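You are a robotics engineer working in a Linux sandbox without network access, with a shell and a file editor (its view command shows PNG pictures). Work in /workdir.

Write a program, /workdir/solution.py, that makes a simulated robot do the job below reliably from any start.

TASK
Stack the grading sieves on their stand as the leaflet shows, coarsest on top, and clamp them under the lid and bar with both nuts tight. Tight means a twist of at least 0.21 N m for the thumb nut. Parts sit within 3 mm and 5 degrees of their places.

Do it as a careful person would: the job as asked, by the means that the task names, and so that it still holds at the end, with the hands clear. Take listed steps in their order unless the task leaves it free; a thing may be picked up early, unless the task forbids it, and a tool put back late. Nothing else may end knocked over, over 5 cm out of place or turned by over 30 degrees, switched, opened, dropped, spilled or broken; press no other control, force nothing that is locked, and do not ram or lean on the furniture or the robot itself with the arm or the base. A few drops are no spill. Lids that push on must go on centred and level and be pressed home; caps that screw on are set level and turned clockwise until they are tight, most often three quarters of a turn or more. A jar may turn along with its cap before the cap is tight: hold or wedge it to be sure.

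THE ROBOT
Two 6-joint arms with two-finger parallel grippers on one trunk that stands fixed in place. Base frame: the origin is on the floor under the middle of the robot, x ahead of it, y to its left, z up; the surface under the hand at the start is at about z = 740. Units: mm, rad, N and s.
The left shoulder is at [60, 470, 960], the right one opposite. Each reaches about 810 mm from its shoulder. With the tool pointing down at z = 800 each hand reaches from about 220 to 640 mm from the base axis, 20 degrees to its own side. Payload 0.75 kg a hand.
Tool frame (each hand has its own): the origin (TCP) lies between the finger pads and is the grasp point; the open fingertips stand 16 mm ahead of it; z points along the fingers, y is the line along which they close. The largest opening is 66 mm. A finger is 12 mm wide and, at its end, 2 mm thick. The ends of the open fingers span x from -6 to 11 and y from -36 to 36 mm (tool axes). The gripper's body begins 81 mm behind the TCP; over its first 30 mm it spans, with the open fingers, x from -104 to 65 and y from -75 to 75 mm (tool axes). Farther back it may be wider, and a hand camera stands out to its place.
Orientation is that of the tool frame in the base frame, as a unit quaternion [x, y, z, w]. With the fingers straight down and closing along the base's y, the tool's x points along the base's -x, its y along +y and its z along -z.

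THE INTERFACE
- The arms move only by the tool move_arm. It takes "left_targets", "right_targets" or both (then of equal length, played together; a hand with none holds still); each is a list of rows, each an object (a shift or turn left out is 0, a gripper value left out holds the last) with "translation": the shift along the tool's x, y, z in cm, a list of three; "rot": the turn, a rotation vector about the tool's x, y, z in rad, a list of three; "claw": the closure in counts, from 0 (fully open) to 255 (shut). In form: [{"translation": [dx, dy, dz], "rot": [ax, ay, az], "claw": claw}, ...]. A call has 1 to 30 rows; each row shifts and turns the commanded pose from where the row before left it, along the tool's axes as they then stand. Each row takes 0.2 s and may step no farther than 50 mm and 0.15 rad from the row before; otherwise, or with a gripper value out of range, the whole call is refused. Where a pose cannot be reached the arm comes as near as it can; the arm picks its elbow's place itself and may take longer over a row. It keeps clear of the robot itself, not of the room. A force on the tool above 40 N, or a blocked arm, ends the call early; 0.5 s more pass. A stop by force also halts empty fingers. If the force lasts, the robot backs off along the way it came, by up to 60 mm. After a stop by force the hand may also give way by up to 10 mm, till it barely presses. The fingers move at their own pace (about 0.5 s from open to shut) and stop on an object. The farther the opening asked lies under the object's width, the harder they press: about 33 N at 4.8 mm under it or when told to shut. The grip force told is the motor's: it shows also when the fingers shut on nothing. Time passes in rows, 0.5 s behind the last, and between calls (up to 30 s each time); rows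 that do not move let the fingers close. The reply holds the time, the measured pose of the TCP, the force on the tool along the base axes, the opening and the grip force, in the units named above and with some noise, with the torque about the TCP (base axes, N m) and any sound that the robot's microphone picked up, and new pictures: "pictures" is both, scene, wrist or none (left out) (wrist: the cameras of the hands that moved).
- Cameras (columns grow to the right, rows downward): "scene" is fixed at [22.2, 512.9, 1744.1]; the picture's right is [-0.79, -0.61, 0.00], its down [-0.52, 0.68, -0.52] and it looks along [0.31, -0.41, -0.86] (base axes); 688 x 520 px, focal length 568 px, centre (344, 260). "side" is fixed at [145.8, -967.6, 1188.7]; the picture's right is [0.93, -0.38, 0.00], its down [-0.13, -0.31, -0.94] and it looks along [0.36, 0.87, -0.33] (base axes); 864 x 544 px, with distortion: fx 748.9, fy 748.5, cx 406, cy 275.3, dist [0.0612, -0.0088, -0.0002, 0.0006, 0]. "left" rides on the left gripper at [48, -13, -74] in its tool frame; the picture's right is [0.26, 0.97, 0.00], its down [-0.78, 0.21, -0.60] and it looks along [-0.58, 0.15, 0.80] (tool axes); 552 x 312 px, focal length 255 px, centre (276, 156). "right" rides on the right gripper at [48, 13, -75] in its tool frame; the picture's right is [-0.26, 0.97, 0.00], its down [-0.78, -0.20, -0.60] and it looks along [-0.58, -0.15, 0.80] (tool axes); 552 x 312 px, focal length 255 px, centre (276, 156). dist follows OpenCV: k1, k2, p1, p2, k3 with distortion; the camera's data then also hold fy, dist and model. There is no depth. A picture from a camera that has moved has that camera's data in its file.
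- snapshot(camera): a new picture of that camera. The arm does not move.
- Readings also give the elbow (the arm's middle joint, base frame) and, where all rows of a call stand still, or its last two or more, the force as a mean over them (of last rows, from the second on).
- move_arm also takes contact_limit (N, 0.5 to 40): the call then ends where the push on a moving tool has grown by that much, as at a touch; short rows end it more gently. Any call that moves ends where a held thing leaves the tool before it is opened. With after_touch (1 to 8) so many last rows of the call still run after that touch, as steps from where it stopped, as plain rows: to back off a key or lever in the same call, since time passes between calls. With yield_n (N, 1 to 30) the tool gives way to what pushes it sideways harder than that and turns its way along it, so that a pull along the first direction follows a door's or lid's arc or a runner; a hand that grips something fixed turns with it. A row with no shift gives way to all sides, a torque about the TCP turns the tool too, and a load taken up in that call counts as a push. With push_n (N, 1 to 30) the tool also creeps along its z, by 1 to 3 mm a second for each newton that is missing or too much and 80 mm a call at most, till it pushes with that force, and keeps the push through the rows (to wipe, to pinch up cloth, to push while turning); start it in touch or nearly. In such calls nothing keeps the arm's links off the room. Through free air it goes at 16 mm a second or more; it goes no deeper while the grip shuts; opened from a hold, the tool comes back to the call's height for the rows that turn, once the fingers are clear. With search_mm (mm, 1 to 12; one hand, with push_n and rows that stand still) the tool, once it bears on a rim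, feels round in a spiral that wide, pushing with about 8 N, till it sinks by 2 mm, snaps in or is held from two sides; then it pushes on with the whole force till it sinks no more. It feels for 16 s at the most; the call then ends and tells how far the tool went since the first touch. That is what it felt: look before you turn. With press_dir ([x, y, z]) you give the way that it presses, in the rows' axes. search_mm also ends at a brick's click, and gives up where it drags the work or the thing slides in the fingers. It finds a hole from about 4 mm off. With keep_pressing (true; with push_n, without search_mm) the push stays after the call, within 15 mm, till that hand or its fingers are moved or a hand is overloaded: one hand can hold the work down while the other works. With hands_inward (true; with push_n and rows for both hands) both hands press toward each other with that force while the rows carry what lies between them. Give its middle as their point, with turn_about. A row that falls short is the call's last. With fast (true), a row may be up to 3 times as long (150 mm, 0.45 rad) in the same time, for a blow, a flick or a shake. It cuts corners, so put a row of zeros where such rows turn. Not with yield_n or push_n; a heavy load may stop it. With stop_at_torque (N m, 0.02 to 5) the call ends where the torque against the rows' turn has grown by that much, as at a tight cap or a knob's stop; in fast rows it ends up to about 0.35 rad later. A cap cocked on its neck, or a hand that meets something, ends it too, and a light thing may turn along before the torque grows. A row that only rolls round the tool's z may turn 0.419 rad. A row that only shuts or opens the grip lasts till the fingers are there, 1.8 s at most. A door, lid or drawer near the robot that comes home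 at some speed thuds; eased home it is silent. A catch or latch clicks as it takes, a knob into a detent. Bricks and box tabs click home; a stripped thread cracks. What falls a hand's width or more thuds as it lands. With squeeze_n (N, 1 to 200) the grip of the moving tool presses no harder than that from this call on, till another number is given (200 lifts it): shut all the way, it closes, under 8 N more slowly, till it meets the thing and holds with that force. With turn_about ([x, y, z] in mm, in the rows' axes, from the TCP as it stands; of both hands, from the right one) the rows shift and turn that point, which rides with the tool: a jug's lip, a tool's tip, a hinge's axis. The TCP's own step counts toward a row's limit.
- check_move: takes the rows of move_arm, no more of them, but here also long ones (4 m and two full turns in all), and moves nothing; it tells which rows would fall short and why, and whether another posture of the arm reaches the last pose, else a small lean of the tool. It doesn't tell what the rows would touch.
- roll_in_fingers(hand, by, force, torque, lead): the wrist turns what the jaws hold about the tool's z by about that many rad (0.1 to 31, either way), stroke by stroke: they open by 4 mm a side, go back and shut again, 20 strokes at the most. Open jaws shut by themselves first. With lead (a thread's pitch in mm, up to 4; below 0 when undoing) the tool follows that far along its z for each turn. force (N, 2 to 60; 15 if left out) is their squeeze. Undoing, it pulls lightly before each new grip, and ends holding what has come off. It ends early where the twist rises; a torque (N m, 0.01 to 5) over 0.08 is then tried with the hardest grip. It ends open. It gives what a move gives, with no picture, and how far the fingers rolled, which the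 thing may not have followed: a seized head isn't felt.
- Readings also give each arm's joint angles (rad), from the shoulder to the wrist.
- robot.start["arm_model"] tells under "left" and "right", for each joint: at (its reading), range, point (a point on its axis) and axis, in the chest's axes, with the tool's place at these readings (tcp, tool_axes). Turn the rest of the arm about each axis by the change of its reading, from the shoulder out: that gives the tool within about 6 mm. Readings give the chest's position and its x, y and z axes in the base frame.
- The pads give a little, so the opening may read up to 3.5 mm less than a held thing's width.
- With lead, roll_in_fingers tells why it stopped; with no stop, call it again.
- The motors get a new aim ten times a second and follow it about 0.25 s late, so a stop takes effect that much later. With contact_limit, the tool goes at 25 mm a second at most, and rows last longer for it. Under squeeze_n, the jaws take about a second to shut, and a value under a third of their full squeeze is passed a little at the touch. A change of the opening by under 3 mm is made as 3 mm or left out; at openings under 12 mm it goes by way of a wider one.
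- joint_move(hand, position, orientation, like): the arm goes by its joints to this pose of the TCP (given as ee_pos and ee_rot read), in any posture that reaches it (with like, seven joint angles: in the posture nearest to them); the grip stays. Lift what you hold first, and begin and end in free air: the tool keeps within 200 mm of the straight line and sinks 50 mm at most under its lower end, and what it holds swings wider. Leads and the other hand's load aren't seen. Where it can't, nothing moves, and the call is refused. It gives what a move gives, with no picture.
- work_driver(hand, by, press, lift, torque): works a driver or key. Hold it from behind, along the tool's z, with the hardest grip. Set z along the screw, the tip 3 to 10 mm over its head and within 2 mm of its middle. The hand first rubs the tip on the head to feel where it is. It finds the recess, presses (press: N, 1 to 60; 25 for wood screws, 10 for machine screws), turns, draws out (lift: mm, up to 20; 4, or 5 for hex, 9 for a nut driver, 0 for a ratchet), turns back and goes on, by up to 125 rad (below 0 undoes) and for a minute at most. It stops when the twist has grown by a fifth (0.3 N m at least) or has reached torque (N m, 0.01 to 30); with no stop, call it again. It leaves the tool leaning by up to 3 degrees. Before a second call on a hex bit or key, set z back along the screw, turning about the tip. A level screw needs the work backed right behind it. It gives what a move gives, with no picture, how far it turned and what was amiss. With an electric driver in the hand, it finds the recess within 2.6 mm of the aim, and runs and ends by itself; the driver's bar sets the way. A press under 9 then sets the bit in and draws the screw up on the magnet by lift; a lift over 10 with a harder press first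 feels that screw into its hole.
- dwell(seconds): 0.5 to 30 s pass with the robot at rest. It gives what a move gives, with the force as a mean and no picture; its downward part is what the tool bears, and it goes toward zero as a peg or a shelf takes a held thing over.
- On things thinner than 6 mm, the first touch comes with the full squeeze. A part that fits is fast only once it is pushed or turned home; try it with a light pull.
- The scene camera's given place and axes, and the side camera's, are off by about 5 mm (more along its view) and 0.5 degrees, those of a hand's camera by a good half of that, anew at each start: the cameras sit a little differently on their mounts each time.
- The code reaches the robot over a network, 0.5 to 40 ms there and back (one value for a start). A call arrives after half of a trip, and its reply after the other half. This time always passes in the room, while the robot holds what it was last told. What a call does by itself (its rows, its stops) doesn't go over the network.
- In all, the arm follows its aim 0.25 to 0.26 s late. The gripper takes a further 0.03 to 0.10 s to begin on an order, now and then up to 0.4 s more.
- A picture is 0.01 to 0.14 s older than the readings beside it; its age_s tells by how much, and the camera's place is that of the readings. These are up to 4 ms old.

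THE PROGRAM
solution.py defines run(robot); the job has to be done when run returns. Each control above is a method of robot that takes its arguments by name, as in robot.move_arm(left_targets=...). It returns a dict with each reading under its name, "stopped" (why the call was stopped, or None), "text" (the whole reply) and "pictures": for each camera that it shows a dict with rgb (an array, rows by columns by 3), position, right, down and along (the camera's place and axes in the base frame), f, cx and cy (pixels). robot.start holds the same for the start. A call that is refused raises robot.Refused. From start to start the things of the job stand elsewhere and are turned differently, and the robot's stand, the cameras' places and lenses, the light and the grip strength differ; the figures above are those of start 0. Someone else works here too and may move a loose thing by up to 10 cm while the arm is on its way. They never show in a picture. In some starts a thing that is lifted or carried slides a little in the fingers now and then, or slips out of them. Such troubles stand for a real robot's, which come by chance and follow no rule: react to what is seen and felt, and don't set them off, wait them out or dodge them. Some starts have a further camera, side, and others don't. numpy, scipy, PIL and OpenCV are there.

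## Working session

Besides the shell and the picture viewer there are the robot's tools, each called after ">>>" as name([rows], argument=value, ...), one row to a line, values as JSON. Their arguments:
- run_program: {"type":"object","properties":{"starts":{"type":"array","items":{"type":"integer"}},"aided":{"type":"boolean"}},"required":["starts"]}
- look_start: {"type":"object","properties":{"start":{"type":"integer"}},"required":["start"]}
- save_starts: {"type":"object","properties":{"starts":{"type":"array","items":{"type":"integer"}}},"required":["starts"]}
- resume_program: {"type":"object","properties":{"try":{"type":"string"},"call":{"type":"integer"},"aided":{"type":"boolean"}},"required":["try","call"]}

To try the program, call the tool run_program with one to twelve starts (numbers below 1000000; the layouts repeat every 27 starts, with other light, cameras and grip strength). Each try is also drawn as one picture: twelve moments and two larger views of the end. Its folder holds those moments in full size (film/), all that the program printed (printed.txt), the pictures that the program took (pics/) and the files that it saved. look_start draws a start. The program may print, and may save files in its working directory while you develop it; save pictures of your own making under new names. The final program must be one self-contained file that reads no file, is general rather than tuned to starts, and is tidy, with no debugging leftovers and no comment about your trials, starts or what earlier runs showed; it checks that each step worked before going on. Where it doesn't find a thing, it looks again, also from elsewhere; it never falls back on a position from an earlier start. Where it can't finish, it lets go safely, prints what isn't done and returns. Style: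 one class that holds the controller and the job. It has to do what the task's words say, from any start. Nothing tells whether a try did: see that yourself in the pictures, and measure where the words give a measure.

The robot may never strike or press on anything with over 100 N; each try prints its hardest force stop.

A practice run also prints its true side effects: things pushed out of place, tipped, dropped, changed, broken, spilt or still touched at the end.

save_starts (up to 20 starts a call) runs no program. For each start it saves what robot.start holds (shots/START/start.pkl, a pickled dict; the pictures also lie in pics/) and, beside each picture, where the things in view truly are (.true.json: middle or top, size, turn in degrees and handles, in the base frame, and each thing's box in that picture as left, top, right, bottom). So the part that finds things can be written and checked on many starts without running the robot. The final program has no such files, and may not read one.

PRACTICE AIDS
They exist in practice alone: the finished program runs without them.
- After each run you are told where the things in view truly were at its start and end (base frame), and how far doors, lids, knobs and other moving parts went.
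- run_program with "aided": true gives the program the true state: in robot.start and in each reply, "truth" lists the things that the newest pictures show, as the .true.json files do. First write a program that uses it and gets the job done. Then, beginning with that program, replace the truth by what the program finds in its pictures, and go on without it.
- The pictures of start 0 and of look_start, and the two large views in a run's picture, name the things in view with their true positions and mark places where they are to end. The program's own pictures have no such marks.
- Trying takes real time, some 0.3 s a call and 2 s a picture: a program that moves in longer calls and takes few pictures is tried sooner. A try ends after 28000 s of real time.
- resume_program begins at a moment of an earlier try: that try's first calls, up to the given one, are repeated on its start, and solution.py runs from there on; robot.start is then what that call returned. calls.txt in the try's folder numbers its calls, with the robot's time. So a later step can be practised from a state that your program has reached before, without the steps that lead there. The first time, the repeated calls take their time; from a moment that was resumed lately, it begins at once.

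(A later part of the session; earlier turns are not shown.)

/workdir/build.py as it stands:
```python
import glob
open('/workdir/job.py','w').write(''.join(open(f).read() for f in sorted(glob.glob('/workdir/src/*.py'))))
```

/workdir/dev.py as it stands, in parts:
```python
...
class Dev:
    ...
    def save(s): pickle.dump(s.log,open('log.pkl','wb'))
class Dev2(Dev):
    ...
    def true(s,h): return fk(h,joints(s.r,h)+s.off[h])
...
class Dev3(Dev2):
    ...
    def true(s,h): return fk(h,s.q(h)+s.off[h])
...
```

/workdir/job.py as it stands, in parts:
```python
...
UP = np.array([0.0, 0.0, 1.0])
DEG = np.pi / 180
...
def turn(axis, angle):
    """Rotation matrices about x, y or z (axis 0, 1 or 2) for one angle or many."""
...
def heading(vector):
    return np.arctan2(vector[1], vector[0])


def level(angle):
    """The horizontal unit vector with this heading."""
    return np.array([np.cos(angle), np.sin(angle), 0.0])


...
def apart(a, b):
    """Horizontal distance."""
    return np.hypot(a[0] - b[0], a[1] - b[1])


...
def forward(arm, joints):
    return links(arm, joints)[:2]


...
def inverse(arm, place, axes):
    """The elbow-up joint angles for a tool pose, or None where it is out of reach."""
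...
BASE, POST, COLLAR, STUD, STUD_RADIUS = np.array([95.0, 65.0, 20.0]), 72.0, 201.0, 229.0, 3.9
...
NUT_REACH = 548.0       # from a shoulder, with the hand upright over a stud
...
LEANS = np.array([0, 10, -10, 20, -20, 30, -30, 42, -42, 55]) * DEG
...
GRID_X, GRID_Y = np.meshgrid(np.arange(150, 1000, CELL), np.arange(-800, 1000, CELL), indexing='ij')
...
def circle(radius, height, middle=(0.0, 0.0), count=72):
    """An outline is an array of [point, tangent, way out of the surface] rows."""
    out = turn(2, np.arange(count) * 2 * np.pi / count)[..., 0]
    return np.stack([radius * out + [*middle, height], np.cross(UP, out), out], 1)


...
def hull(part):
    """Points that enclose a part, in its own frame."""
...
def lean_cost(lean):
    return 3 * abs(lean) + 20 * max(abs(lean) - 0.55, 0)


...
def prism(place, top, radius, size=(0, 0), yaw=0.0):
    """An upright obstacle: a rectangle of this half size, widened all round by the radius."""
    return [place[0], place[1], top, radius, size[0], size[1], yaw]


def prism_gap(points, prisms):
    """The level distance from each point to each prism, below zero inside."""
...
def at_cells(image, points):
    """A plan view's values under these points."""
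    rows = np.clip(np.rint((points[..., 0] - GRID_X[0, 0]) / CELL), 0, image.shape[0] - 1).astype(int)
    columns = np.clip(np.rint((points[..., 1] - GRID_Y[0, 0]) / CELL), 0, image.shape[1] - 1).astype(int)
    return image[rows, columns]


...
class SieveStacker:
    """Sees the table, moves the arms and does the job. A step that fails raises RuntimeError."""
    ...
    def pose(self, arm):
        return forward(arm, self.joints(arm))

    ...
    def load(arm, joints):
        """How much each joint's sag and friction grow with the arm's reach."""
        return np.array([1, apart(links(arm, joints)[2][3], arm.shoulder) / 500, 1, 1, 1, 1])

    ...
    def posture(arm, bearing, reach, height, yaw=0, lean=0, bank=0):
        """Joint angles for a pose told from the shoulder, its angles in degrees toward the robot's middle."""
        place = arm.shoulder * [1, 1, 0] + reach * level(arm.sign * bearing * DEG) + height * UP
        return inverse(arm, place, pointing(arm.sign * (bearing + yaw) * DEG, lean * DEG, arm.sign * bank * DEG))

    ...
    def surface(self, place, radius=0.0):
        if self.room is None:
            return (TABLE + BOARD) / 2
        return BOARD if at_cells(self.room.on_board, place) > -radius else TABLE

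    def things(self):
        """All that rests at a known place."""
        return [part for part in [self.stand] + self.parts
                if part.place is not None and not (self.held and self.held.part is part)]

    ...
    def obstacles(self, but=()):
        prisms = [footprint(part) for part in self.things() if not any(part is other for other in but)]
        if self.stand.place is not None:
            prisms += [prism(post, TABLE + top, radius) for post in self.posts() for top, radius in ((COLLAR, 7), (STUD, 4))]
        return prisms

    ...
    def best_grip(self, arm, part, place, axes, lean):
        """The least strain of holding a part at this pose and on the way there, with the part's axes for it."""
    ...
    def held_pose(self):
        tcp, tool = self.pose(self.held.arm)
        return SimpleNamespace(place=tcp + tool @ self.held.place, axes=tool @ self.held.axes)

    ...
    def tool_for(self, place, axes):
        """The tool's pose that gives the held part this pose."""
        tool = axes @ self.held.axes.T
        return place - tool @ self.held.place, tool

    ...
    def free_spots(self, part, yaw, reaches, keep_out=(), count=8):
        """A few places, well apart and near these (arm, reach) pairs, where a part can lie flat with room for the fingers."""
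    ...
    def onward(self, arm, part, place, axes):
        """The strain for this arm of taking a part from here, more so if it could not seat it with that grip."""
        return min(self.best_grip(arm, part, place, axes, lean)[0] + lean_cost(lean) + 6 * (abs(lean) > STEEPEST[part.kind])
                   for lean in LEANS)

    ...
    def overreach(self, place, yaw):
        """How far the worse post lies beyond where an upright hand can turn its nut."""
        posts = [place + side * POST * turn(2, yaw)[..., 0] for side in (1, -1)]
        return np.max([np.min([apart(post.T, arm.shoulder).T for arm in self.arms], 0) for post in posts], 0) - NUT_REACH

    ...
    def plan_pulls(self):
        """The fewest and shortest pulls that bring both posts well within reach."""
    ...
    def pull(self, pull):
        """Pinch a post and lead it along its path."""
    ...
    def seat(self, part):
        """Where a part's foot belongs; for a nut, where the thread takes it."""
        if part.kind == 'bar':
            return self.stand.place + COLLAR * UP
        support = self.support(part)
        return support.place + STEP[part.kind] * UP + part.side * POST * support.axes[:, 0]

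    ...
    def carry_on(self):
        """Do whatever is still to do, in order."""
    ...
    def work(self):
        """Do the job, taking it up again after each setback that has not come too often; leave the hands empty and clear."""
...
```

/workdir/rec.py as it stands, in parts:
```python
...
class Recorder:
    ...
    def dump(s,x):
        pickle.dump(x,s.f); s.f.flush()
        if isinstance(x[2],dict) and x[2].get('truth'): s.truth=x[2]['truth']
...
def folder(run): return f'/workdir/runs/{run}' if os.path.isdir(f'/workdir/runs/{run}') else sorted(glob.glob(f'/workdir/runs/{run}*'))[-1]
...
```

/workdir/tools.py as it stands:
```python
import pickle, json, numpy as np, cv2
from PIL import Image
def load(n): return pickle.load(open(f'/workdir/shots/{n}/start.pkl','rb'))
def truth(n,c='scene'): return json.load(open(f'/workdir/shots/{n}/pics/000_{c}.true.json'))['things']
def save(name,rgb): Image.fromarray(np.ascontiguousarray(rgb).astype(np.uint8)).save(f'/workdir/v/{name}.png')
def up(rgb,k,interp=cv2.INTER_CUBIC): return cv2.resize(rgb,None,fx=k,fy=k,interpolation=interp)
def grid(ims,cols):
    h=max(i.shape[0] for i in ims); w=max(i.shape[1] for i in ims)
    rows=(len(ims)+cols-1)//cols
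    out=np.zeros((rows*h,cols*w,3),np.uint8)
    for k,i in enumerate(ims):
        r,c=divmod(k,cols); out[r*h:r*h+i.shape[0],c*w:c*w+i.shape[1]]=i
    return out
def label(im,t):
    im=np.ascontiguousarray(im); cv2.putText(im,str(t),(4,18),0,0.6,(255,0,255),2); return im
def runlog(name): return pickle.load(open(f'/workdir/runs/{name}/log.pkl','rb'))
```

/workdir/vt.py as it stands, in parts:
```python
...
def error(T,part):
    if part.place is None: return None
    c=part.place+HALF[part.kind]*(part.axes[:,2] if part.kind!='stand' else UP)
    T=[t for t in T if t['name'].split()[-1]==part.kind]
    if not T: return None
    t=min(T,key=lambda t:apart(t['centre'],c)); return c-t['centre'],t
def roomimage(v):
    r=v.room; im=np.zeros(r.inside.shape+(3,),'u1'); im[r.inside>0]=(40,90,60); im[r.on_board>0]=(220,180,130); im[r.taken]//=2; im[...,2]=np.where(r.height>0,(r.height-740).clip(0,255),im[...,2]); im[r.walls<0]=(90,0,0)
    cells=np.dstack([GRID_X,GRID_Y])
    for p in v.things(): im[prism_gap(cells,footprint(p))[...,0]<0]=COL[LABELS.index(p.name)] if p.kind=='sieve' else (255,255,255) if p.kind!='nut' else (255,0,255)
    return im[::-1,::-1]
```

```bash
cd /workdir; cat src/d_vision.py
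```

```text
    # ----- pictures -----

    def develop(self, reply, camera):
        """Turn a camera's picture into a view: balanced colours, colour labels and the fingers' mask."""
        picture = reply['pictures'][camera]
        rgb = cv2.GaussianBlur(picture['rgb'].astype(np.float32), (0, 0), 0.6)
        rgb *= self.white_balance(camera, rgb)
        view = SimpleNamespace(rgb=rgb, focal=picture['f'], arm=None,
                               centre=np.array([picture['cx'], picture['cy']]) - 0.5,
                               free=np.pad(np.ones(np.array(rgb.shape[:2]) - 6, np.uint8), 3))
        smooth = cv2.GaussianBlur(chroma(rgb), (0, 0), 0.5)
        view.label = np.uint8(np.linalg.norm(smooth[..., None, :] - np.float32(list(PAINTS.values())), axis=-1).argmin(-1))
        view.eye, view.axes = camera_pose(picture)
        for arm in self.arms:
            if arm.name == camera:
                view.arm, view.joints, view.width = arm, self.reading(arm), self.opening(arm)
                self.aim_view(view)
                self.mask_fingers(view)
        return view

    def white_balance(self, camera, rgb):
        """The gains that give the table top its known colour, kept as a running median for each camera."""
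        pixels = rgb[::3, ::3].reshape(-1, 3)
        pixels = pixels[(pixels[:, 1] > 45) & (pixels[:, 1] < 230)]
        ratios = pixels / pixels[:, 1:2]
        ratios = ratios[(ratios[:, 0] < 0.87) & (ratios[:, 2] < 0.93)]
        mode, near = TABLE_RGB, []
        for reach in (0.14, 0.1, 0.06, 0.06):
            near = ratios[np.linalg.norm(ratios - mode, axis=1) < reach]
            mode = np.median(near, 0) if len(near) else mode
        gains = self.gains.setdefault(camera, [])
        if len(near) > 300:
            gains.append(TABLE_RGB / mode)
        return np.float32(np.median(gains, 0) if gains else np.ones(3))

    def aim_view(self, view):
        """Place a hand's view by the present calibration."""
        arm = view.arm
        view.tcp, view.tool = forward(arm, view.joints + arm.error[:6])
        view.eye = view.tcp + view.tool @ (arm.mount[0] + arm.error[6:9])
        view.axes = view.tool @ from_vector(arm.error[9:]) @ arm.mount[1]

    def mask_fingers(self, view):
        covered = np.zeros_like(view.free)
        for side in (1, -1):
            corners = finger(view.width, side)
            points = (corners[:, None] + np.linspace(0, 1, 25)[:, None, None, None] * (corners - corners[:, None]))
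            pixels, depth = self.project(view, view.tcp + points.reshape(-1, 3) @ view.tool.T)
            cv2.fillConvexPoly(covered, cv2.convexHull(np.int32(pixels[depth > 8])), 1)
        dark = (view.label == LABELS.index('grey')) | (view.rgb.max(-1) < 45)
        view.free &= 1 - cv2.dilate(cv2.dilate(covered, np.ones((15, 15))) & dark | cv2.erode(covered, np.ones((15, 15))),
                                    np.ones((5, 5)))

    @staticmethod
    def project(view, points):
        seen = (points - view.eye) @ view.axes
        return seen[..., :2] / np.maximum(seen[..., 2:], 1) * view.focal + view.centre, seen[..., 2]

    def visible(self, view, points):
        pixels, depth = self.project(view, points)
        return (depth > 20) & (sample(view.free, np.clip(pixels, -5, 5000)) > 0)

    # ----- finding things in plan views -----

    def plan_view(self, views, height, paints):
        """The share of each group of paints at each cell of a level plane, and how well the cell was seen."""
        points = np.dstack([GRID_X, GRID_Y, np.full(GRID_X.shape, height)]).astype(np.float32)
        shares, seen = np.zeros((len(paints),) + GRID_X.shape, np.float32), np.zeros(GRID_X.shape, np.float32)
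        for view in views:
            pixels, depth = self.project(view, points)
            pixels = np.clip(pixels, -5, 5000).astype(np.float32)
            label = cv2.remap((view.label + 1) * view.free, pixels, None, cv2.INTER_NEAREST)
            steep = (view.eye[2] - height) / np.linalg.norm(points - view.eye, axis=-1)
            weight = np.where((label > 0) & (depth > 20) & (steep > 0.45), steep ** 6, 0)
            seen += weight
            for share, group in zip(shares, paints):
                share += weight * np.isin(label, [LABELS.index(paint) + 1 for paint in group])
        return shares / np.maximum(seen, 1e-6), seen

    def candidates(self, part, views, near=None, reach=130):
        """The likeliest poses of a part that lies on the table, best first."""
        paint = part.name if part.kind == 'sieve' else 'grey'
        height = (TABLE + BOARD) / 2 + (MIDDLE[part.kind] if part.kind != 'bar' else 18)
        (own, bare), seen = self.plan_view(views, height, [[paint], ['table', 'board']])
        seen = np.float32(seen > 0)
        if part.kind == 'sieve':
            own, bare = cv2.dilate(own, np.ones((3, 3))) * seen, (1 - own) * seen
        yaws = np.arange(0, 180, 6) * DEG if part.kind in ('stand', 'bar') else [0.0]
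        scores = []
        for yaw in yaws:
            score = 1
            for image, kernel in zip((own, bare), stencil(part.kind, yaw)):
                kernel = np.float32(kernel / kernel.sum())
                score = score * cv2.filter2D(image, -1, kernel) / (0.7 * cv2.filter2D(seen, -1, kernel) + 0.3)
            scores.append(score)
        best, which = np.max(scores, 0), np.argmax(scores, 0)
        if near is not None:
            best[np.hypot(GRID_X - near[0], GRID_Y - near[1]) > reach] = 0
        found = []
        while len(found) < 5 and best.max() > 0.3:
            cell = np.unravel_index(best.argmax(), best.shape)
            place = np.array([GRID_X[cell], GRID_Y[cell], 0.0])
            place[2] = self.surface(place) + (BAR_LIFT if part.kind == 'bar' else 0)
            found.append(SimpleNamespace(place=place, axes=turn(2, yaws[which[cell]]), score=float(best[cell])))
            best[np.hypot(GRID_X - place[0], GRID_Y - place[1]) < (25 if part.kind == 'nut' else 70)] = 0
        return found

    # ----- fitting outlines -----

    def edges(self, view, part, place, axes, window):
        """Edges across the part's outline within so many pixels: how good, how far off, and how a move shifts them."""
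        steps = np.arange(-window - 2, window + 2.1, 0.5)
        scores, misses, rows, total = [], [], [], 0
        for test, outline in outlines(part, axes.T @ (view.eye - place)):
            total += len(outline)
            outline = outline @ axes.T
            outline = outline[self.visible(view, place + outline[:, 0])] if len(outline) else outline
            if not len(outline):
                continue
            points = place + outline[:, 0]
            pixels, depth = self.project(view, points)
            along = self.project(view, points + (0.4 if part.kind == 'nut' else 1.0) * outline[:, 1])[0] - pixels
            normals = unit(along[:, ::-1] * [1, -1])
            normals *= np.sign(((self.project(view, points + 0.1 * outline[:, 2])[0] - pixels) * normals).sum(1))[:, None]
            across = pixels[:, None] + steps[:, None] * normals[:, None]
            rgb = np.median([sample(view.rgb, across + k * along[:, None]) for k in (-1.8, -0.9, 0, 0.9, 1.8)], 0)
            change = np.linalg.norm(rgb[:, 2:] - rgb[:, :-2], axis=2)
            before, peak, after = change[:, 2:-4], change[:, 3:-3], change[:, 4:-2]
            like = np.array([likeness(rgb, option) for option in test.split(' or ')])
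            drop = (like[..., :-8] - like[..., 8:]).max(0)
            found = (peak >= before) & (peak >= after) & (drop > 0.1) & (sample(view.free, across)[:, 4:-4] > 0)
            scores.append(found * np.sqrt(peak) * np.minimum(drop, 0.8))
            misses.append(steps[4:-4] + 0.25 * (before - after) / np.minimum(before - 2 * peak + after, -1e-6))
            lever = np.column_stack([normals * view.focal, -((pixels - view.centre) * normals).sum(1)])
            lever = lever / depth[:, None] @ view.axes.T
            rows.append(np.hstack([lever, np.cross(outline[:, 0] - MIDDLE[part.kind] * axes[:, 2], lever)]))
        if sum(map(len, rows)) < 12:
            return None
        return SimpleNamespace(score=np.vstack(scores), miss=np.vstack(misses), rows=np.vstack(rows), steps=steps[4:-4], total=total)

    @staticmethod
    def likeliest_move(edges, spread):
        """The move of a part, out of many tried, that lays most of its outline on edges."""
        random = np.random.default_rng(0)
        score = edges.score / (0.6 * edges.score.max(1, keepdims=True) + 0.6)
        moves, scatter = np.zeros((1, 6)), 1.3
        for blur in np.geomspace(max(edges.steps[-1] / 6, 1.2), 0.8, 4):
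            moves = moves[random.integers(len(moves), size=1500)] + scatter * random.normal(size=(1500, 6))
            field = (score[:, None] * np.exp(-0.5 * ((edges.steps[:, None] - edges.steps) / blur) ** 2)).max(2)
            index = np.rint(2 * (edges.rows @ spread @ moves.T - edges.steps[0])).astype(int) + 1
            value = np.take_along_axis(np.pad(field, ((0, 0), (1, 1))), index.clip(0, len(edges.steps) + 1), 1).sum(0)
            moves, scatter = moves[np.argsort(0.4 * (moves ** 2).sum(1) - value)[:25]], scatter * 0.42
        return spread @ moves[0]

    def fit(self, view, part, guess, spread):
        """Fit a part's outline to a view. spread: the shifts and turns from the guess that are still likely."""
        spread, offset = np.diag(spread) if np.ndim(spread) == 1 else spread, MIDDLE[part.kind] * UP
        prior = np.linalg.inv(spread @ spread.T)
        middle, axes, moved = guess.place + guess.axes @ offset, guess.axes, np.zeros(6)
        widest = np.clip(3 * abs(spread[:3]).max() * view.focal / np.linalg.norm(middle - view.eye), 5, 32)
        for stage, window in enumerate((widest, widest / 2 + 2, 3.0, 2.5)):
            edges = self.edges(view, part, middle - axes @ offset, axes, window)
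            if edges is None or edges.score.any(1).sum() < 12:
                return None
            if stage < 2:
                step = self.likeliest_move(edges, spread / (1 + stage))
            else:
                found = edges.score.any(1)
                pick = (edges.score * np.exp(-0.5 * (edges.steps / window) ** 2))[found].argmax(1)
                miss, rows = edges.miss[found, pick], edges.rows[found]
                step, scale = np.zeros(6), window * 0.3
                for _ in range(6):
                    weight = 1 / (1 + ((miss - rows @ step) / scale) ** 2) ** 2 / scale ** 2
                    information = rows.T @ (rows * weight[:, None]) + prior
                    step = np.linalg.solve(information, rows.T @ (weight * miss) - prior @ moved)
            middle, axes, moved = middle + step[:3], from_vector(step[3:]) @ axes, moved + step
        good = (abs(miss - rows @ step) < 1.0).sum()
        return SimpleNamespace(place=middle - axes @ offset, axes=axes, middle=middle, doubt=np.linalg.inv(information),
                               match=good / len(found), share=good / edges.total, view=view)

    # ----- calibration -----

    def remember(self, part, fit):
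        """Keep where a hand's camera saw a resting part, as evidence for the calibration."""
        view = fit.view
        ray = view.axes.T @ (fit.middle - view.eye)
        doubt = view.axes.T @ fit.doubt[:3, :3] @ view.axes * 2 + np.outer(ray, ray) * 0.008 ** 2
        doubt += np.eye(3) * (0.5 ** 2 + ray @ ray * 0.002 ** 2)
        self.sightings.append(SimpleNamespace(view=SimpleNamespace(arm=view.arm, joints=view.joints), ray=ray,
                                              whiten=np.linalg.cholesky(np.linalg.inv(doubt)).T, mark=part.mark))

    def calibrate(self):
        """Find the joints' zero errors and the cameras' seats that make all the sightings agree."""
        marks = list({id(s.mark): s.mark for s in self.sightings}.values())
        column = {id(mark): 24 + 3 * k for k, mark in enumerate(marks)}
        spread = np.tile(np.r_[np.array([1.5, 1.5, 2, 3, 3, 3]) * DEG, [2.0] * 3, [0.3 * DEG] * 3], 2)
        for softness in (30, 10, 4, 2.5, 2.5):
            size = 24 + 3 * len(marks)
            normal, right = np.zeros((size, size)), np.zeros(size)
            normal[:24, :24] = np.diag(spread ** -2)
            right[:24] = -np.concatenate([arm.error for arm in self.arms]) * spread ** -2
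            for mark in marks:
                k = column[id(mark)]
                sure = np.array([100.0, 100.0, mark.doubt]) ** -2
                sure[2] /= 1 + ((mark.height - mark.point[2]) / mark.doubt / softness) ** 2
                normal[k:k + 3, k:k + 3] += np.diag(sure)
                right[k + 2] += sure[2] * (mark.height - mark.point[2])
            for sighting in self.sightings:
                view, arm, point = sighting.view, sighting.view.arm, sighting.mark.point
                self.aim_view(view)
                whiten = sighting.whiten @ view.axes.T
                miss = whiten @ (point - view.eye - view.axes @ sighting.ray)
                rows = whiten @ np.hstack([jacobian(arm, view.joints + arm.error[:6], point)[:3], view.tool,
                                           np.cross(view.tool.T, point - view.eye).T, -np.eye(3)])
                weight = 1 / (1 + miss @ miss / softness ** 2)
                index = np.r_[12 * self.arms.index(arm) + np.arange(12), column[id(sighting.mark)] + np.arange(3)]
                normal[np.ix_(index, index)] += weight * rows.T @ rows
                right[index] += weight * rows.T @ miss
                sighting.miss = np.linalg.norm(miss)
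            step = np.linalg.solve(normal, right)
            for k, arm in enumerate(self.arms):
                arm.error = arm.error + step[12 * k:12 * k + 12]
            for mark in marks:
                mark.point = mark.point + step[column[id(mark)]:][:3]
        self.doubt = np.sqrt(np.diag(np.linalg.inv(normal))[:24])

    # ----- knowing where things are -----

    def sight(self, view, part, guess, spread=(5, 5, 4, 0.08, 0.08, 0.06), least=0.3):
        """A fit that is good enough to trust, with at least this share of the outline seen, or None."""
        spins = turn(2, np.array([0, 15, 30] if part.kind == 'nut' else [0]) * DEG)
        fits = [self.fit(view, part, SimpleNamespace(place=guess.place, axes=guess.axes @ spin), spread) for spin in spins]
        fit = max(filter(None, fits), key=lambda fit: fit.share, default=None)
        if fit is None or fit.match < 0.4 or fit.share < least:
            return None
        if part.kind not in ('bar', 'stand', 'studs'):
            fit.axes = from_vector(np.cross(guess.axes[:, 2], fit.axes[:, 2])) @ guess.axes
        if part.kind in ('pan', 'lid') and least >= 0.3:
            knob, disc = (np.median(sample(view.rgb, self.project(view, fit.place + ring[:, 0] @ fit.axes.T)[0]))
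                          for ring in (circle(8, KNOB_TOP - 3), circle(32, LID_TOP)))
            if (knob < 0.55 * disc) != (part.kind == 'lid'):
                return None
        return fit

    def sight_lying(self, view, part, guess, least=0.2):
        """A fit of a resting part: lying flat, unless it clearly does not."""
        flat = SimpleNamespace(place=guess.place, axes=upright(guess.axes[:, 2]) @ guess.axes)
        if not self.on_stand(guess.place):
            flat.place = guess.place * [1, 1, 0] + (self.surface(guess.place) + (BAR_LIFT if part.kind == 'bar' else 0)) * UP
        fits = [self.sight(view, part, flat, (5, 5, 2, 0.004, 0.004, 0.1), least=least),
                self.sight(view, part, guess, (5, 5, 4, 0.15, 0.15, 0.1), least=least)]
        return max(filter(None, fits), key=lambda fit: fit.share * (1.12 if fit is fits[0] else 1), default=None)

    def hunt(self, views, part, reach, least=0.25):
        """The best fit of an upright part within this reach of where it was, or None."""
        steps = np.arange(-reach, reach + 1, 20)
        yaws = np.arange(-1 - reach // 40, 2 + reach // 40) * 0.17 if part.kind in ('bar', 'stand') else [0]
        guesses = [SimpleNamespace(place=part.place + [x, y, 0], axes=turn(2, yaw) @ part.axes)
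                   for x in steps for y in steps for yaw in yaws]
        spread = (7, 7, 0.3 if part.kind == 'bar' else 2, 0.005, 0.005, 0.06)
        fits = [self.sight(view, part, guess, spread, least) for view in views for guess in guesses]
        return max(filter(None, fits), key=lambda fit: fit.share * fit.match, default=None)

    def locate(self, part, views, near=None):
        """Search the views for a part that lies on the table; True if it was found."""
        best, most = [], 0.0
        for guess in self.candidates(part, views, near):
            others = [footprint(other) for other in self.things() if other is not part]
            if part.kind == 'nut' and prism_gap(guess.place, others).min(initial=99) < 4:
                continue
            spread = (6, 6, 4, 0.1, 0.1, 0.08) if part.kind != 'stand' else (6, 6, 2, 0.01, 0.01, 0.08)
            fits = [fit for fit in (self.sight(view, part, guess, spread) for view in views) if fit]
            evidence = guess.score * max((fit.share * fit.match for fit in fits), default=0)
            if evidence > most:
                best, most = fits, evidence
        if best:
            self.accept(part, best, anew=True)
        return bool(best)

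    def accept(self, part, fits, anew=False):
        """Take a part's pose from its surest fit, and let the hands' fits count toward the calibration."""
        fit = min(fits, key=lambda fit: np.trace(fit.doubt[:3, :3]) + (0 if fit.view.arm else 100))
        if anew or part.mark is None or apart(fit.middle, part.mark.point) > 8:
            part.mark = SimpleNamespace(point=fit.middle, height=fit.middle[2], doubt=50.0)
        part.place, part.axes = fit.place, fit.axes
        self.rest_mark(part)
        for fit in fits:
            if fit.view.arm:
                self.remember(part, fit)

    def rest_mark(self, part):
        """Tell the calibration how high a part must lie, where that is known."""
        reach = {'nut': NUT_RADIUS, 'bar': 0, 'stand': 0}.get(part.kind, RADIUS - 3)
        low, high = self.surface(part.place, -0.3 * reach), self.surface(part.place, reach)
        rest = (low + high) / 2 + (BAR_LIFT if part.kind == 'bar' else 0)
        if abs(part.place[2] - rest) < 12:
            part.mark.height = rest + MIDDLE[part.kind]
            part.mark.doubt = 1.0 if low == high and self.room else 4.0

    def sweep(self, arm):
        """Views of the table from all over an arm's side."""
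        self.take_turn(arm)
        views = []
        for pose in SURVEY:
            self.travel(arm, self.posture(arm, *pose))
            views.append(self.look(arm))
        return views

    def survey(self):
        """Calibrate the arms on the sieves, then find everything and map the room."""
        for arm in self.arms:
            self.move(arm, [self.lifted(arm, self.joints(arm), 1035), self.posture(arm, 15, 250, 1040)])
            arm.parked = True
        views = [view for arm in self.arms for view in self.sweep(arm)]
        self.understand(views, [self.overlook()])

    def understand(self, views, fixed):
        for part in self.layers[1:7]:
            fits = [self.sight(view, part, guess, (8, 8, 12, 0.08, 0.08, 0.01)) for view in views
                    if (view.label == LABELS.index(part.name)).sum() > 150 for guess in self.candidates(part, [view])[:1]]
            fits = [fit for fit in fits if fit]
            if fits:
                point = np.median([fit.middle for fit in fits], 0)
                part.mark = SimpleNamespace(point=point, height=BOARD - 1 + MIDDLE['sieve'], doubt=3.0)
                for fit in fits:
                    self.remember(part, fit)
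        for _ in range(2):
            self.calibrate()
            self.sightings = []
            for view in views:
                self.aim_view(view)
            for part in [self.stand] + self.parts:
                part.place = None
            for part in [self.stand] + self.parts:
                self.locate(part, views) or self.locate(part, fixed)
            self.map_room(views + fixed)
        self.calibrate()
        for part in self.things():
            part.place = part.mark.point - MIDDLE[part.kind] * part.axes[:, 2]
```

```bash
cd /workdir; grep '!!\|STOPPED\|SOUND\| shift\| take\|set_down\|pull' runs/023_start34/trace.txt | cut -c1-150 | head -70; ls runs; ls v/room_*
```

```text
  46   82.2   shift first nut left
  46   82.2    take first nut plan(left lean 0 strain 0.5)
  61  131.7    set_down [474. 328. 748.]
  68  142.9   checkpoint shift real 321
  68  142.9   shift orange left
  68  142.9    take orange plan(left lean 0 strain 0.0)
  79  160.1    set_down [426. 400. 748.]
  86  170.2   checkpoint shift real 356
  86  170.2   shift pan left
  86  170.2    take pan plan(left lean 0 strain 0.0)
  98  190.6    set_down [522. 664. 740.]
 106  205.7   checkpoint shift real 406
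 106  205.7   shift second nut left
 106  205.7    take second nut plan(left lean 0 strain 0.6)
 120  227.6    set_down [534. 316. 748.]
 127  239.2   checkpoint shift real 452
 127  239.2   shift bar left
 127  239.2    take bar plan(right lean 0 strain 0.0)
 141  258.7    set_down [450. -56. 748.]
 148  271.4   checkpoint shift real 492
 148  271.4   shift bar left
 148  271.4    take bar plan(left lean 20 strain 2.6)
 165  295.0    set_down [654. 652. 740.]
 174  312.4   checkpoint shift real 538
 174  312.4   shift lid left
 174  312.4    take lid plan(right lean 42 strain 6.4)
 189  333.6    set_down [450. 100. 740.]
 197  348.1   checkpoint shift real 580
 197  348.1   shift lid left
 197  348.1    take lid plan(right lean 42 strain 7.0)
 208  363.9    set_down [414. 100. 740.]
 216  376.1   checkpoint shift real 616
 216  376.1   shift lid left
 216  376.1    take lid plan(right lean 30 strain 1.7)
 230  393.8    set_down [414.  64. 740.]
 239  406.4   checkpoint shift real 651
 239  406.4   shift lid left
 239  406.4    take lid plan(right lean 30 strain 1.9)
 251  425.1    set_down [414. 100. 740.]
 259  434.4   checkpoint shift real 686
 259  434.4   shift lid left
 259  434.4    take lid plan(right lean 30 strain 1.8)
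 270  449.3    set_down [414.  64. 740.]
 279  462.3   checkpoint shift real 722
 279  462.3   shift lid left
 279  462.3    take lid plan(right lean 30 strain 1.8)
 291  480.7    set_down [414. 100. 740.]
 299  490.3   checkpoint shift real 755
 299  490.3   shift lid left
 299  490.3    take lid plan(right lean 30 strain 1.8)
 310  504.7    set_down [414.  52. 740.]
 317  514.8   checkpoint shift real 792
 317  514.8   shift lid left
 317  514.8    take lid plan(right lean 30 strain 1.8)
 329  533.2    set_down [450.  64. 740.]
 339  546.7   checkpoint shift real 830
 339  546.7   !! draw_stand RuntimeError('the way for the stand does not come clear')
 341  549.1   shift lid left
 341  549.1    take lid plan(right lean 30 strain 1.8)
 353  566.7    set_down [414.  52. 740.]
 361  578.5   checkpoint shift real 863
 361  578.5   shift lid left
 361  578.5    take lid plan(right lean 30 strain 1.8)
 372  593.6    set_down [450.  64. 740.]
 380  605.0   checkpoint shift real 893
 380  605.0   shift lid left
 380  605.0    take lid plan(right lean 30 strain 1.8)
 393  620.7    set_down [414.  52. 740.]
 400  630.8   checkpoint shift real 923
 400  630.8   shift lid left
003_start0
004_start9
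005_start9
006_start16
007_start9
008_start9
009_start9
010_start9
011_start9
012_start0
013_start0
014_start27
014_start28
014_start29
014_start30
014_start31
014_start32
014_start33
014_start34
014_start35
014_start36
014_start37
014_start39
015_start0
016_start0
017_start0
018_start0
019_start0
020_start0
021_start1
021_start10
021_start11
021_start2
021_start3
021_start4
021_start5
021_start6
021_start7
021_start8
022_start13
022_start14
022_start15
022_start16
022_start17
022_start18
022_start19
022_start20
022_start21
022_start22
023_start23
023_start24
023_start25
023_start26
023_start27
023_start28
023_start29
023_start30
023_start31
023_start32
023_start34
023_start38
024_start23
025_start30
v/room_0.pkl
v/room_1.pkl
v/room_10.pkl
v/room_11.pkl
v/room_12.pkl
v/room_2.pkl
v/room_3.pkl
v/room_4.pkl
v/room_5.pkl
v/room_6.pkl
v/room_7.pkl
v/room_8.pkl
v/room_9.pkl
```

```bash
cd /workdir; ls shots | tr '\n' ' '; ls shots/$(ls shots | head -1) shots/$(ls shots | head -1)/pics; python - <<'E'
import json,glob,numpy as np
rows={}
for d in glob.glob('shots/*'):
    n=int(d.split('/')[1]); T={}
    for f in glob.glob(d+'/pics/*.true.json'):
        j=json.load(open(f)); j=j if isinstance(j,list) else j.get('things',j)
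        for t in j: T[t['name']]=t
    s=[t for k,t in T.items() if 'stand' in k]
    rows.setdefault(n%27,[]).append((n,np.round(s[0]['centre'][:2]).tolist() if s else None,s[0].get('yaw') if s else None))
for k in sorted(rows): print(k,sorted(rows[k]))
E
```

```text
0 1 10 11 12 13 14 15 16 17 18 19 2 20 21 22 23 24 25 26 27 28 29 3 30 31 32 33 34 35 36 37 38 39 4 5 6 7 8 9 shots/0:
pics
start.pkl

shots/0/pics:
000_left.json
000_left.png
000_left.true.json
000_right.json
000_right.png
000_right.true.json
000_scene.json
000_scene.png
000_scene.true.json
000_side.json
000_side.png
000_side.true.json
0 [(0, [564.0, 32.0], -87.0), (27, [564.0, 32.0], -87.0)]
1 [(1, [552.0, 23.0], -80.0), (28, [552.0, 23.0], -80.0)]
2 [(2, [516.0, 18.0], -90.0), (29, [516.0, 18.0], -90.0)]
3 [(3, [446.0, -24.0], -167.0), (30, [446.0, -24.0], -167.0)]
4 [(4, [481.0, 27.0], -8.0), (31, [481.0, 27.0], -8.0)]
5 [(5, [551.0, 49.0], 1.0), (32, [551.0, 49.0], 1.0)]
6 [(6, [544.0, 45.0], -89.0), (33, [544.0, 45.0], -89.0)]
7 [(7, [647.0, 113.0], -98.0), (34, [647.0, 113.0], -98.0)]
8 [(8, [505.0, -8.0], -91.0), (35, [505.0, -8.0], -91.0)]
9 [(9, [518.0, 236.0], 67.0), (36, [518.0, 236.0], 67.0)]
10 [(10, [484.0, 23.0], -133.0), (37, [484.0, 23.0], -133.0)]
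11 [(11, [557.0, 110.0], -79.0), (38, [557.0, 110.0], -79.0)]
12 [(12, [523.0, 103.0], -17.0), (39, [523.0, 103.0], -17.0)]
13 [(13, [482.0, 40.0], -90.0)]
14 [(14, [583.0, 140.0], -99.0)]
15 [(15, [510.0, 100.0], -21.0)]
16 [(16, [527.0, 204.0], -115.0)]
17 [(17, [517.0, 30.0], -173.0)]
18 [(18, [544.0, 173.0], 3.0)]
19 [(19, [536.0, 28.0], -34.0)]
20 [(20, [519.0, -6.0], -80.0)]
21 [(21, [538.0, 1.0], -85.0)]
22 [(22, [537.0, 14.0], -106.0)]
23 [(23, [519.0, 13.0], -85.0)]
24 [(24, [533.0, 202.0], -87.0)]
25 [(25, [540.0, 53.0], -154.0)]
26 [(26, [522.0, 9.0], -89.0)]
```

```bash
cd /workdir; ls runs/023_start34/state_* | head -12 | tr '\n' ' '; cat > t43.py <<'E'
"free spots at a checkpoint"
from vt import *
import pickle
run,n,name=sys.argv[1].split(':'); J=SieveStacker.__new__(SieveStacker); J.__dict__.update(pickle.load(open(rec.folder(run)+'/state_%s.pkl'%n,'rb')))
im=roomimage(J)[::-1,::-1].copy()
pulls=J.plan_pulls()
for p in pulls: print(p.arm.name,p.places[0][:2],p.places[-1][:2],np.degrees(p.yaws[-1]),J.overreach(p.places[-1],p.yaws[-1]))
swept = [prism(place, 0, 14, BASE, yaw) for pull in pulls for place, yaw in zip(pull.places, pull.yaws)]
cells=np.dstack([GRID_X,GRID_Y]); m=prism_gap(cells,swept).min(-1)<0; im[m]=im[m]//2+60
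part=[p for p in J.parts if p.name==name][0]; arm=J.arms[0]
reaches = [(arm, np.clip(apart(part.place, arm.shoulder) - 90, 430, 620)), (arm, 430)]
for s in J.free_spots(part,0,reaches,swept,count=30):
    plan=J.plan(part,s,np.eye(3),[arm]); print(s,apart(s,arm.shoulder).round(),plan and (round(plan.lean/DEG),round(plan.strain,1)), round(J.onward(arm,part,s,np.eye(3)),1))
    cv2.circle(im,(int((s[1]+800)/3),int((s[0]-150)/3)),3,(0,255,255) if plan else (255,0,0),-1)
print([(round(l/DEG),round(J.best_grip(arm,part,part.place,part.axes,l)[0],1)) for l in LEANS])
save('a',up(im[::-1,::-1].copy(),2))
E
python t43.py 023_start34:197:lid
```

```text
runs/023_start34/state_1000.pkl runs/023_start34/state_1018.pkl runs/023_start34/state_1037.pkl runs/023_start34/state_1057.pkl runs/023_start34/state_106.pkl runs/023_start34/state_1076.pkl runs/023_start34/state_1094.pkl runs/023_start34/state_1113.pkl runs/023_start34/state_1132.pkl runs/023_start34/state_1150.pkl runs/023_start34/state_1172.pkl runs/023_start34/state_1191.pkl left [639.9 115. ] [485.7  91.1] 15.77854381421862 63.69810695217154
left [485.7  91.1] [467.  126.6] 51.283590767390265 -8.879505354452476
[762. 544. 740.] 706.0 None inf
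[762. 580. 740.] 711.0 None inf
[774. 460. 740.] 714.0 None inf
[774. 496. 740.] 714.0 None inf
[774. 424. 740.] 715.0 None inf
[510. -92. 748.] 720.0 None inf
[774. 388. 740.] 719.0 None inf
[762. 616. 740.] 717.0 None inf
[798. 532. 740.] 741.0 None inf
[798. 568. 740.] 744.0 None inf
[ 510. -128.  748.] 748.0 None inf
[810. 460. 740.] 750.0 None inf
[810. 496. 740.] 750.0 None inf
[798. 604. 740.] 750.0 None inf
[810. 424. 740.] 751.0 None inf
[810. 388. 740.] 754.0 None inf
[798. 640. 740.] 757.0 None inf
[ 510. -164.  748.] 777.0 None inf
[834. 532. 740.] 776.0 None inf
[810. 676. 740.] 778.0 None inf
[834. 568. 740.] 780.0 None inf
[846. 460. 740.] 786.0 None inf
[834. 604. 740.] 786.0 None inf
[846. 496. 740.] 786.0 None inf
[846. 424. 740.] 787.0 None inf
[846. 388. 740.] 790.0 None inf
[834. 640. 740.] 792.0 None inf
[ 546. -164.  748.] 799.0 None inf
[870. 532. 740.] 812.0 None inf
[846. 676. 740.] 813.0 None inf
[(0, 0.0), (10, 0.0), (-10, 0.0), (20, np.float64(0.0)), (-20, np.float64(0.0)), (30, np.float64(0.3)), (-30, np.float64(0.3)), (42, np.float64(0.9)), (-42, inf), (55, np.float64(3.5))]
```

View /workdir/v/a.png

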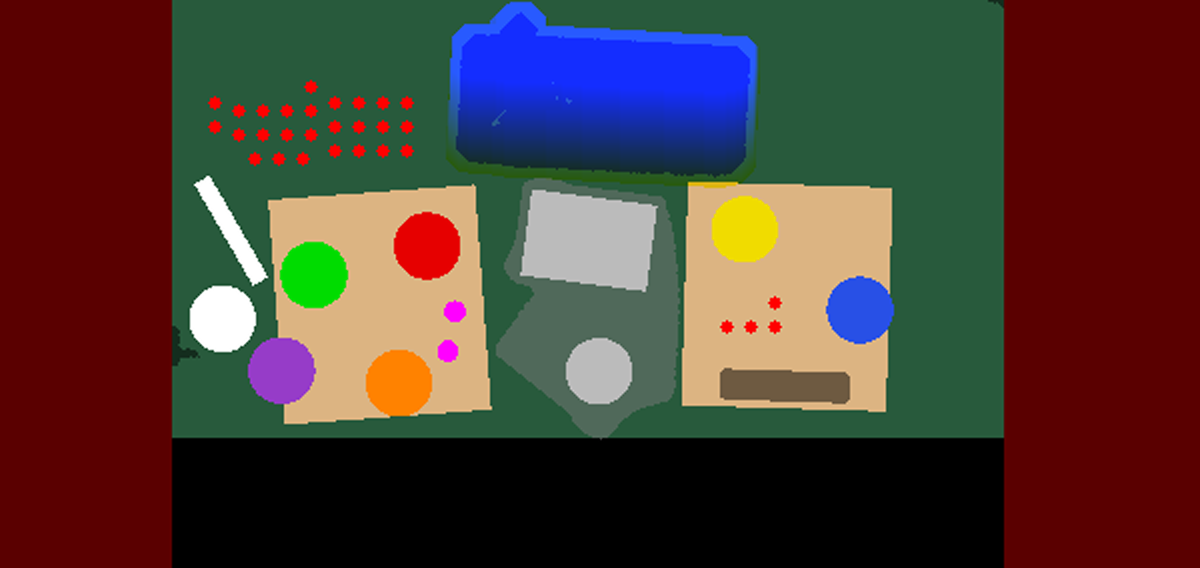

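```bash
cd /workdir; python - <<'E'
import glob,pickle,re,numpy as np
for d in sorted(glob.glob('runs/02[123]_start*')):
    n=int(d.split('start')[1]); f=min(glob.glob(d+'/state_*.pkl'),key=lambda f:int(re.findall(r'state_(\d+)',f)[0]))
    s=pickle.load(open(f,'rb')); s.pop('sightings',None)
    ok=all(p.place is not None for p in s['parts']+[s['stand']])
    print(n%27,f.split('/')[-1],ok,end=' | ')
    if ok: pickle.dump(s,open('v/room_%d.pkl'%(n%27),'wb'))
E
cat > fake.py <<'E'
"kinematic dry run of the planner on saved rooms: python fake.py [-v] layout[:seed] ...  (seed>0 shifts the room and shuffles the parts)"
from vt import *
import pickle,sys
VERB='-v' in sys.argv
class Fake(SieveStacker):
    def __init__(s,lay,seed=0):
        s.__dict__.update(pickle.load(open('/workdir/v/room_%d.pkl'%lay,'rb'))); s.log=[]; s.rng=np.random.default_rng([lay,seed]); s.worst=99; s.t=0; s.sightings=[]
        for p in s.parts+[s.stand]: p.relays=0; p.lost=False
        for a in s.arms: a.q=s.posture(a,15,250,1040); a.w=66; a.parked=True; a.unsure=False
        if seed: s.perturb()
    def perturb(s):
        r=s.rng; yaw=r.uniform(-4,4)*DEG; R=turn(2,yaw); c=s.stand.place*[1,1,0]
        d=np.array([np.clip(c[0]+r.uniform(-30,30),440,650)-c[0],r.uniform(-40,40),0])
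        P=np.dstack([GRID_X,GRID_Y,0*GRID_X]); Q=(P-c-d)@R+c
        for k,v in vars(s.room).items(): setattr(s.room,k,at_cells(v,Q))
        for p in s.things(): p.place=R@(p.place-c)+c+d; p.axes=R@p.axes
        rounds=s.layers[:8]; pl=[p.place for p in rounds]
        for p,k in zip(rounds,r.permutation(8)): p.place=pl[k]
        for _ in range(200):
            p=s.parts[r.integers(11)]; q=p.place+r.uniform(30,100)*level(r.uniform(0,7)); pts=q+hull(p)@p.axes.T
            if p.kind!='bar' and prism_gap(pts,s.obstacles(but=[p])).min()>8 and at_cells(s.room.inside,pts).min()>5 and not at_cells(s.room.taken,pts).any():
                p.place=np.r_[q[:2],s.surface(q)]; break
    def reading(s,a): return a.q-a.error[:6]
    def opening(s,a): return a.w
    def resume(s,a): pass
    def relax(s,a): pass
    def move(s,a,path,step=0,**k):
        for q in path:
            if q is None: raise RuntimeError('cannot reach '+' '.join(f.name for f in __import__('traceback').extract_stack()[-5:-1]))
            if step<=20 and abs(q-a.q).max()>.5: s.log.append('JUMP%.1f:%s'%(abs(q-a.q).max(),'/'.join(f.name for f in __import__('traceback').extract_stack()[-4:-1])))
            s.t+=np.linalg.norm(forward(a,q)[0]-forward(a,a.q)[0])/(5*step or 200); a.q=q
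        s.t+=1.5; a.parked=False; return True
    def drive(s,*a,**k): return True
    def settle(s,a,place,axes,*r,**k): s.t+=3; return s.move(a,[inverse(a,place,axes)])
    def sway(s,*a): pass
    def feel(s,a,w): s.move(a,[inverse(a,*s.tool_for(s.seat(s.held.part),s.held_pose().axes))])
    def roll(s,a,angle,pace,**k): s.t+=4; return not (k and pace<0.25)
    def set_fingers(s,a,w,sq=0): s.t+=2; a.w=w or 28; return a.w
    def look(s,a): tcp,tool=s.pose(a); s.t+=1; return SimpleNamespace(tcp=tcp,tool=tool,arm=a)
    def sight(s,view,part,guess,*a,**k): return SimpleNamespace(place=guess.place+s.rng.normal(size=3)*[.4,.4,0],axes=guess.axes,share=.8,match=.8)
    def hunt(s,views,part,*a): return s.sight(None,part,part)
    def centre_camera(s,a,nut): nut.place=nut.place-6*UP
    def pull(s,p):
        SieveStacker.pull(s,p); s.stand.place=s.stand.place+s.rng.normal(size=3)*[5,5,0]; s.stand.axes=s.stand.axes@turn(2,s.rng.normal()*.07); s.log.append('pull'+p.arm.name[0])
    def draw_stand(s):
        SieveStacker.draw_stand(s); s.log.append('STAND%s/%d(%d)'%(np.int32(s.stand.place[:2]),heading(s.stand.axes[:,0])/DEG,s.overreach(s.stand.place,heading(s.stand.axes[:,0]))+NUT_REACH))
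    def take(s,part,plan):
        s.log.append('%s:%s%d/%.0f'%(part.name[:3],plan.arm.name[0],round(plan.lean/DEG),plan.strain)); SieveStacker.take(s,part,plan)
    def set_down(s,place,axes): s.log[-1]+='>%d,%d'%tuple(place[:2]); SieveStacker.set_down(s,place,axes)
    def attempt(s,step):
        r=SieveStacker.attempt(step)
        if r and not hasattr(s,'pic'): s.pic=roomimage(s)
        return r
if __name__=='__main__':
  for arg in [a for a in sys.argv[1:] if a!='-v']:
    lay,seed=(list(map(int,arg.split(':')))+[0])[:2]
    t=time.process_time(); f=Fake(lay,seed); msg=[]; first=roomimage(f)
    if VERB:
        try: f.carry_on()
        finally: save('a',grid([first,roomimage(f)],2)); print(*f.log)
    else:
        import io,contextlib; o=io.StringIO()
        with contextlib.redirect_stdout(o): f.work()
        msg=[l for l in o.getvalue().split('\n') if l and 'stacked' not in l]
        if msg: save('f_%d_%d'%(lay,seed),label(grid([first,f.pic],2),arg))
    print(arg,'FAIL' if any('Not done' in m for m in msg) else 'hiccup' if msg else 'ok',*[l for l in dict.fromkeys(f.log) if not __import__('re').match(r'...:.[012]*/[012]$',l)],'| %ds cpu%d'%(f.t,time.process_time()-t),*dict.fromkeys(m[:90] for m in msg),flush=True)
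E
echo; export OMP_NUM_THREADS=1 OPENBLAS_NUM_THREADS=1; time (python fake.py 0 1 2 3 7:1 7:2 | cut -c1-330)
```

```text
1 state_46.pkl True | 10 state_46.pkl True | 11 state_46.pkl True | 2 state_46.pkl True | 
0 ok yel:r0/0>450,-512 sec:r20/2>546,-260 fir:l0/0>378,208 pullr pulll STAND[389   4]/87(518) | 1143s cpu17
1 ok sec:r0/1>390,-164 pur:l0/0>330,220 yel:r0/0>438,-488 pullr pulll STAND[381  23]/56(528) | 1125s cpu19
2 FAIL pan:r0/0>522,-296 sec:r0/0>366,-176 fir:l0/0>426,184 pullr pulll STAND[387  12]/71(524) pan:r30/2>558,-8 pan:l-30/6>510,292 pan:l0/0>474,292 pan:l0/0>474,328 pan:l0/0>510,328 pan:l0/0>510,364 | 1189s cpu73 Setback: no arm can bring the pan to its place Not done: the pan is not in place; the purple is not in place; the blu
3 ok fir:l0/0>426,352 sec:l10/2>234,64 pulll STAND[366  24]/50(524) | 1108s cpu12
7:1 FAIL sec:l0/0>450,292 pan:l0/0>390,352 blu:l10/1>558,628 fir:l0/1>510,292 bar:r0/0>450,-92 bar:r0/1>354,28 pulll bar:l30/5>618,184 STAND[445 122]/52(529) gre:r30/2>558,4 gre:r30/2>486,-92 gre:l42/7>594,388 | 1003s cpu36 Setback: there is no way to move the yellow Not done: the yellow is not in place; the orange is not in pla
7:2 FAIL sec:l0/0>510,340 gre:l0/0>414,352 ora:l0/0>510,424 fir:l0/1>438,484 bar:r0/0>486,-80 bar:l30/2>486,-44 lid:r30/2>438,76 lid:l0/0>558,676 pulll STAND[471 160]/54(521) | 486s cpu29 Setback: there is no way to move the pan Not done: the pan is not in place; the purple is not in place; the blue is not in place; tTraceback (most recent call last):
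  File "<stdin>", line 3, in <module>
ValueError: min() iterable argument is empty

real	3m10.269s
user	3m7.393s
sys	0m0.940s
```

```bash
cd /workdir; python - <<'E'
import glob,pickle,re,numpy as np
for d in sorted(glob.glob('runs/02[123]_start*')):
    n=int(d.split('start')[1]); F=glob.glob(d+'/state_*.pkl')
    if not F: print(d,'none',end=' | '); continue
    f=min(F,key=lambda f:int(re.findall(r'state_(\d+)',f)[0]))
    s=pickle.load(open(f,'rb')); s.pop('sightings',None)
    ok=all(p.place is not None for p in s['parts']+[s['stand']])
    print(n%27,f.split('/')[-1],ok,end=' | ')
    if ok: pickle.dump(s,open('v/room_%d.pkl'%(n%27),'wb'))
E
echo; ls v/room_* | wc -l; export OMP_NUM_THREADS=1 OPENBLAS_NUM_THREADS=1; python fake.py 2 | cut -c1-400
```

```text
1 state_46.pkl True | 10 state_46.pkl True | 11 state_46.pkl True | 2 state_46.pkl True | runs/021_start3 none | 4 state_46.pkl True | 5 state_46.pkl True | 6 state_46.pkl True | 7 state_46.pkl True | 8 state_46.pkl True | 13 state_46.pkl True | 14 state_46.pkl True | 15 state_46.pkl True | 16 state_46.pkl True | 17 state_46.pkl True | 18 state_46.pkl True | 19 state_46.pkl True | 20 state_46.pkl True | 21 state_46.pkl True | 22 state_46.pkl True | 23 state_46.pkl True | 24 state_46.pkl True | 25 state_46.pkl True | 26 state_46.pkl True | 0 state_46.pkl True | 1 state_46.pkl True | 2 state_46.pkl True | 3 state_46.pkl True | 4 state_46.pkl True | 5 state_46.pkl True | 7 state_46.pkl True | 11 state_46.pkl True | 
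27
2 ok pan:r0/0>522,-296 sec:r10/1>390,-176 fir:l0/0>426,184 pullr pulll STAND[367  16]/69(508) | 1175s cpu17
```

```bash
cd /workdir; export OMP_NUM_THREADS=1 OPENBLAS_NUM_THREADS=1; cat > t44.py <<'E'
"least strain of seating the pan for stand poses"
from fake import *
f=Fake(2)
for p in f.parts: p.place=None
f.room.height[:]=0
pan=f.layers[0]
for x,y in [(350,0),(370,10),(390,10),(390,50),(410,80),(440,120),(470,160),(480,220)]:
    out=[]
    for yaw in range(0,180,15):
        f.stand.place=np.array([x,y,740.]); f.stand.axes=turn(2,yaw*DEG)
        if f.overreach(f.stand.place,yaw*DEG)>0: out.append('   .   '); continue
        out.append('%3s/%-3s'%tuple('%.0f'%min(f.best_grip(a,pan,f.seat(pan),f.stand.axes,l)[0]+lean_cost(l) for l in LEANS if abs(l)<.55) for a in f.arms))
    print(x,y,*out)
E
time python t44.py
```

```text
350 0    .       .       .      1/1     1/1     1/1     1/1     1/1     1/1     1/1      .       .   
370 10    .       .       .      1/2     1/1     1/1     1/1     1/1     1/1      .       .       .   
390 10    .       .       .       .      1/1     1/1     1/1     1/1      .       .       .       .   
390 50    .       .       .      1/3     1/2     1/2      .       .       .       .       .       .   
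410 80    .       .      1/5     1/inf    .       .       .       .       .       .       .       .   
440 120    .       .      1/inf   1/inf   1/inf    .       .       .       .       .       .       .   
470 160    .       .      1/inf   1/inf   1/inf   1/inf    .       .       .       .       .       .   
480 220    .      1/inf   2/inf   1/inf   1/inf   1/inf   1/inf   1/inf    .       .       .       .   
real	0m2.632s
user	0m2.600s
sys	0m0.027s
```

```bash
cd /workdir; export OMP_NUM_THREADS=1 OPENBLAS_NUM_THREADS=1; python - <<'E'
from vt import *
import pickle,glob
ims=[]
for d in ['021_start2','023_start29']:
    J=SieveStacker.__new__(SieveStacker); J.__dict__.update(pickle.load(open('runs/%s/state_46.pkl'%d,'rb'))); ims.append(label(roomimage(J).copy(),d))
save('a',grid(ims,2))
E
(for s in 0 1 2; do for l in $(seq 0 26); do echo $l:$s; done; done | xargs -P 2 -n 3 python fake.py > v/mc1.txt 2>&1 &) 
```

```text
(no output)
```

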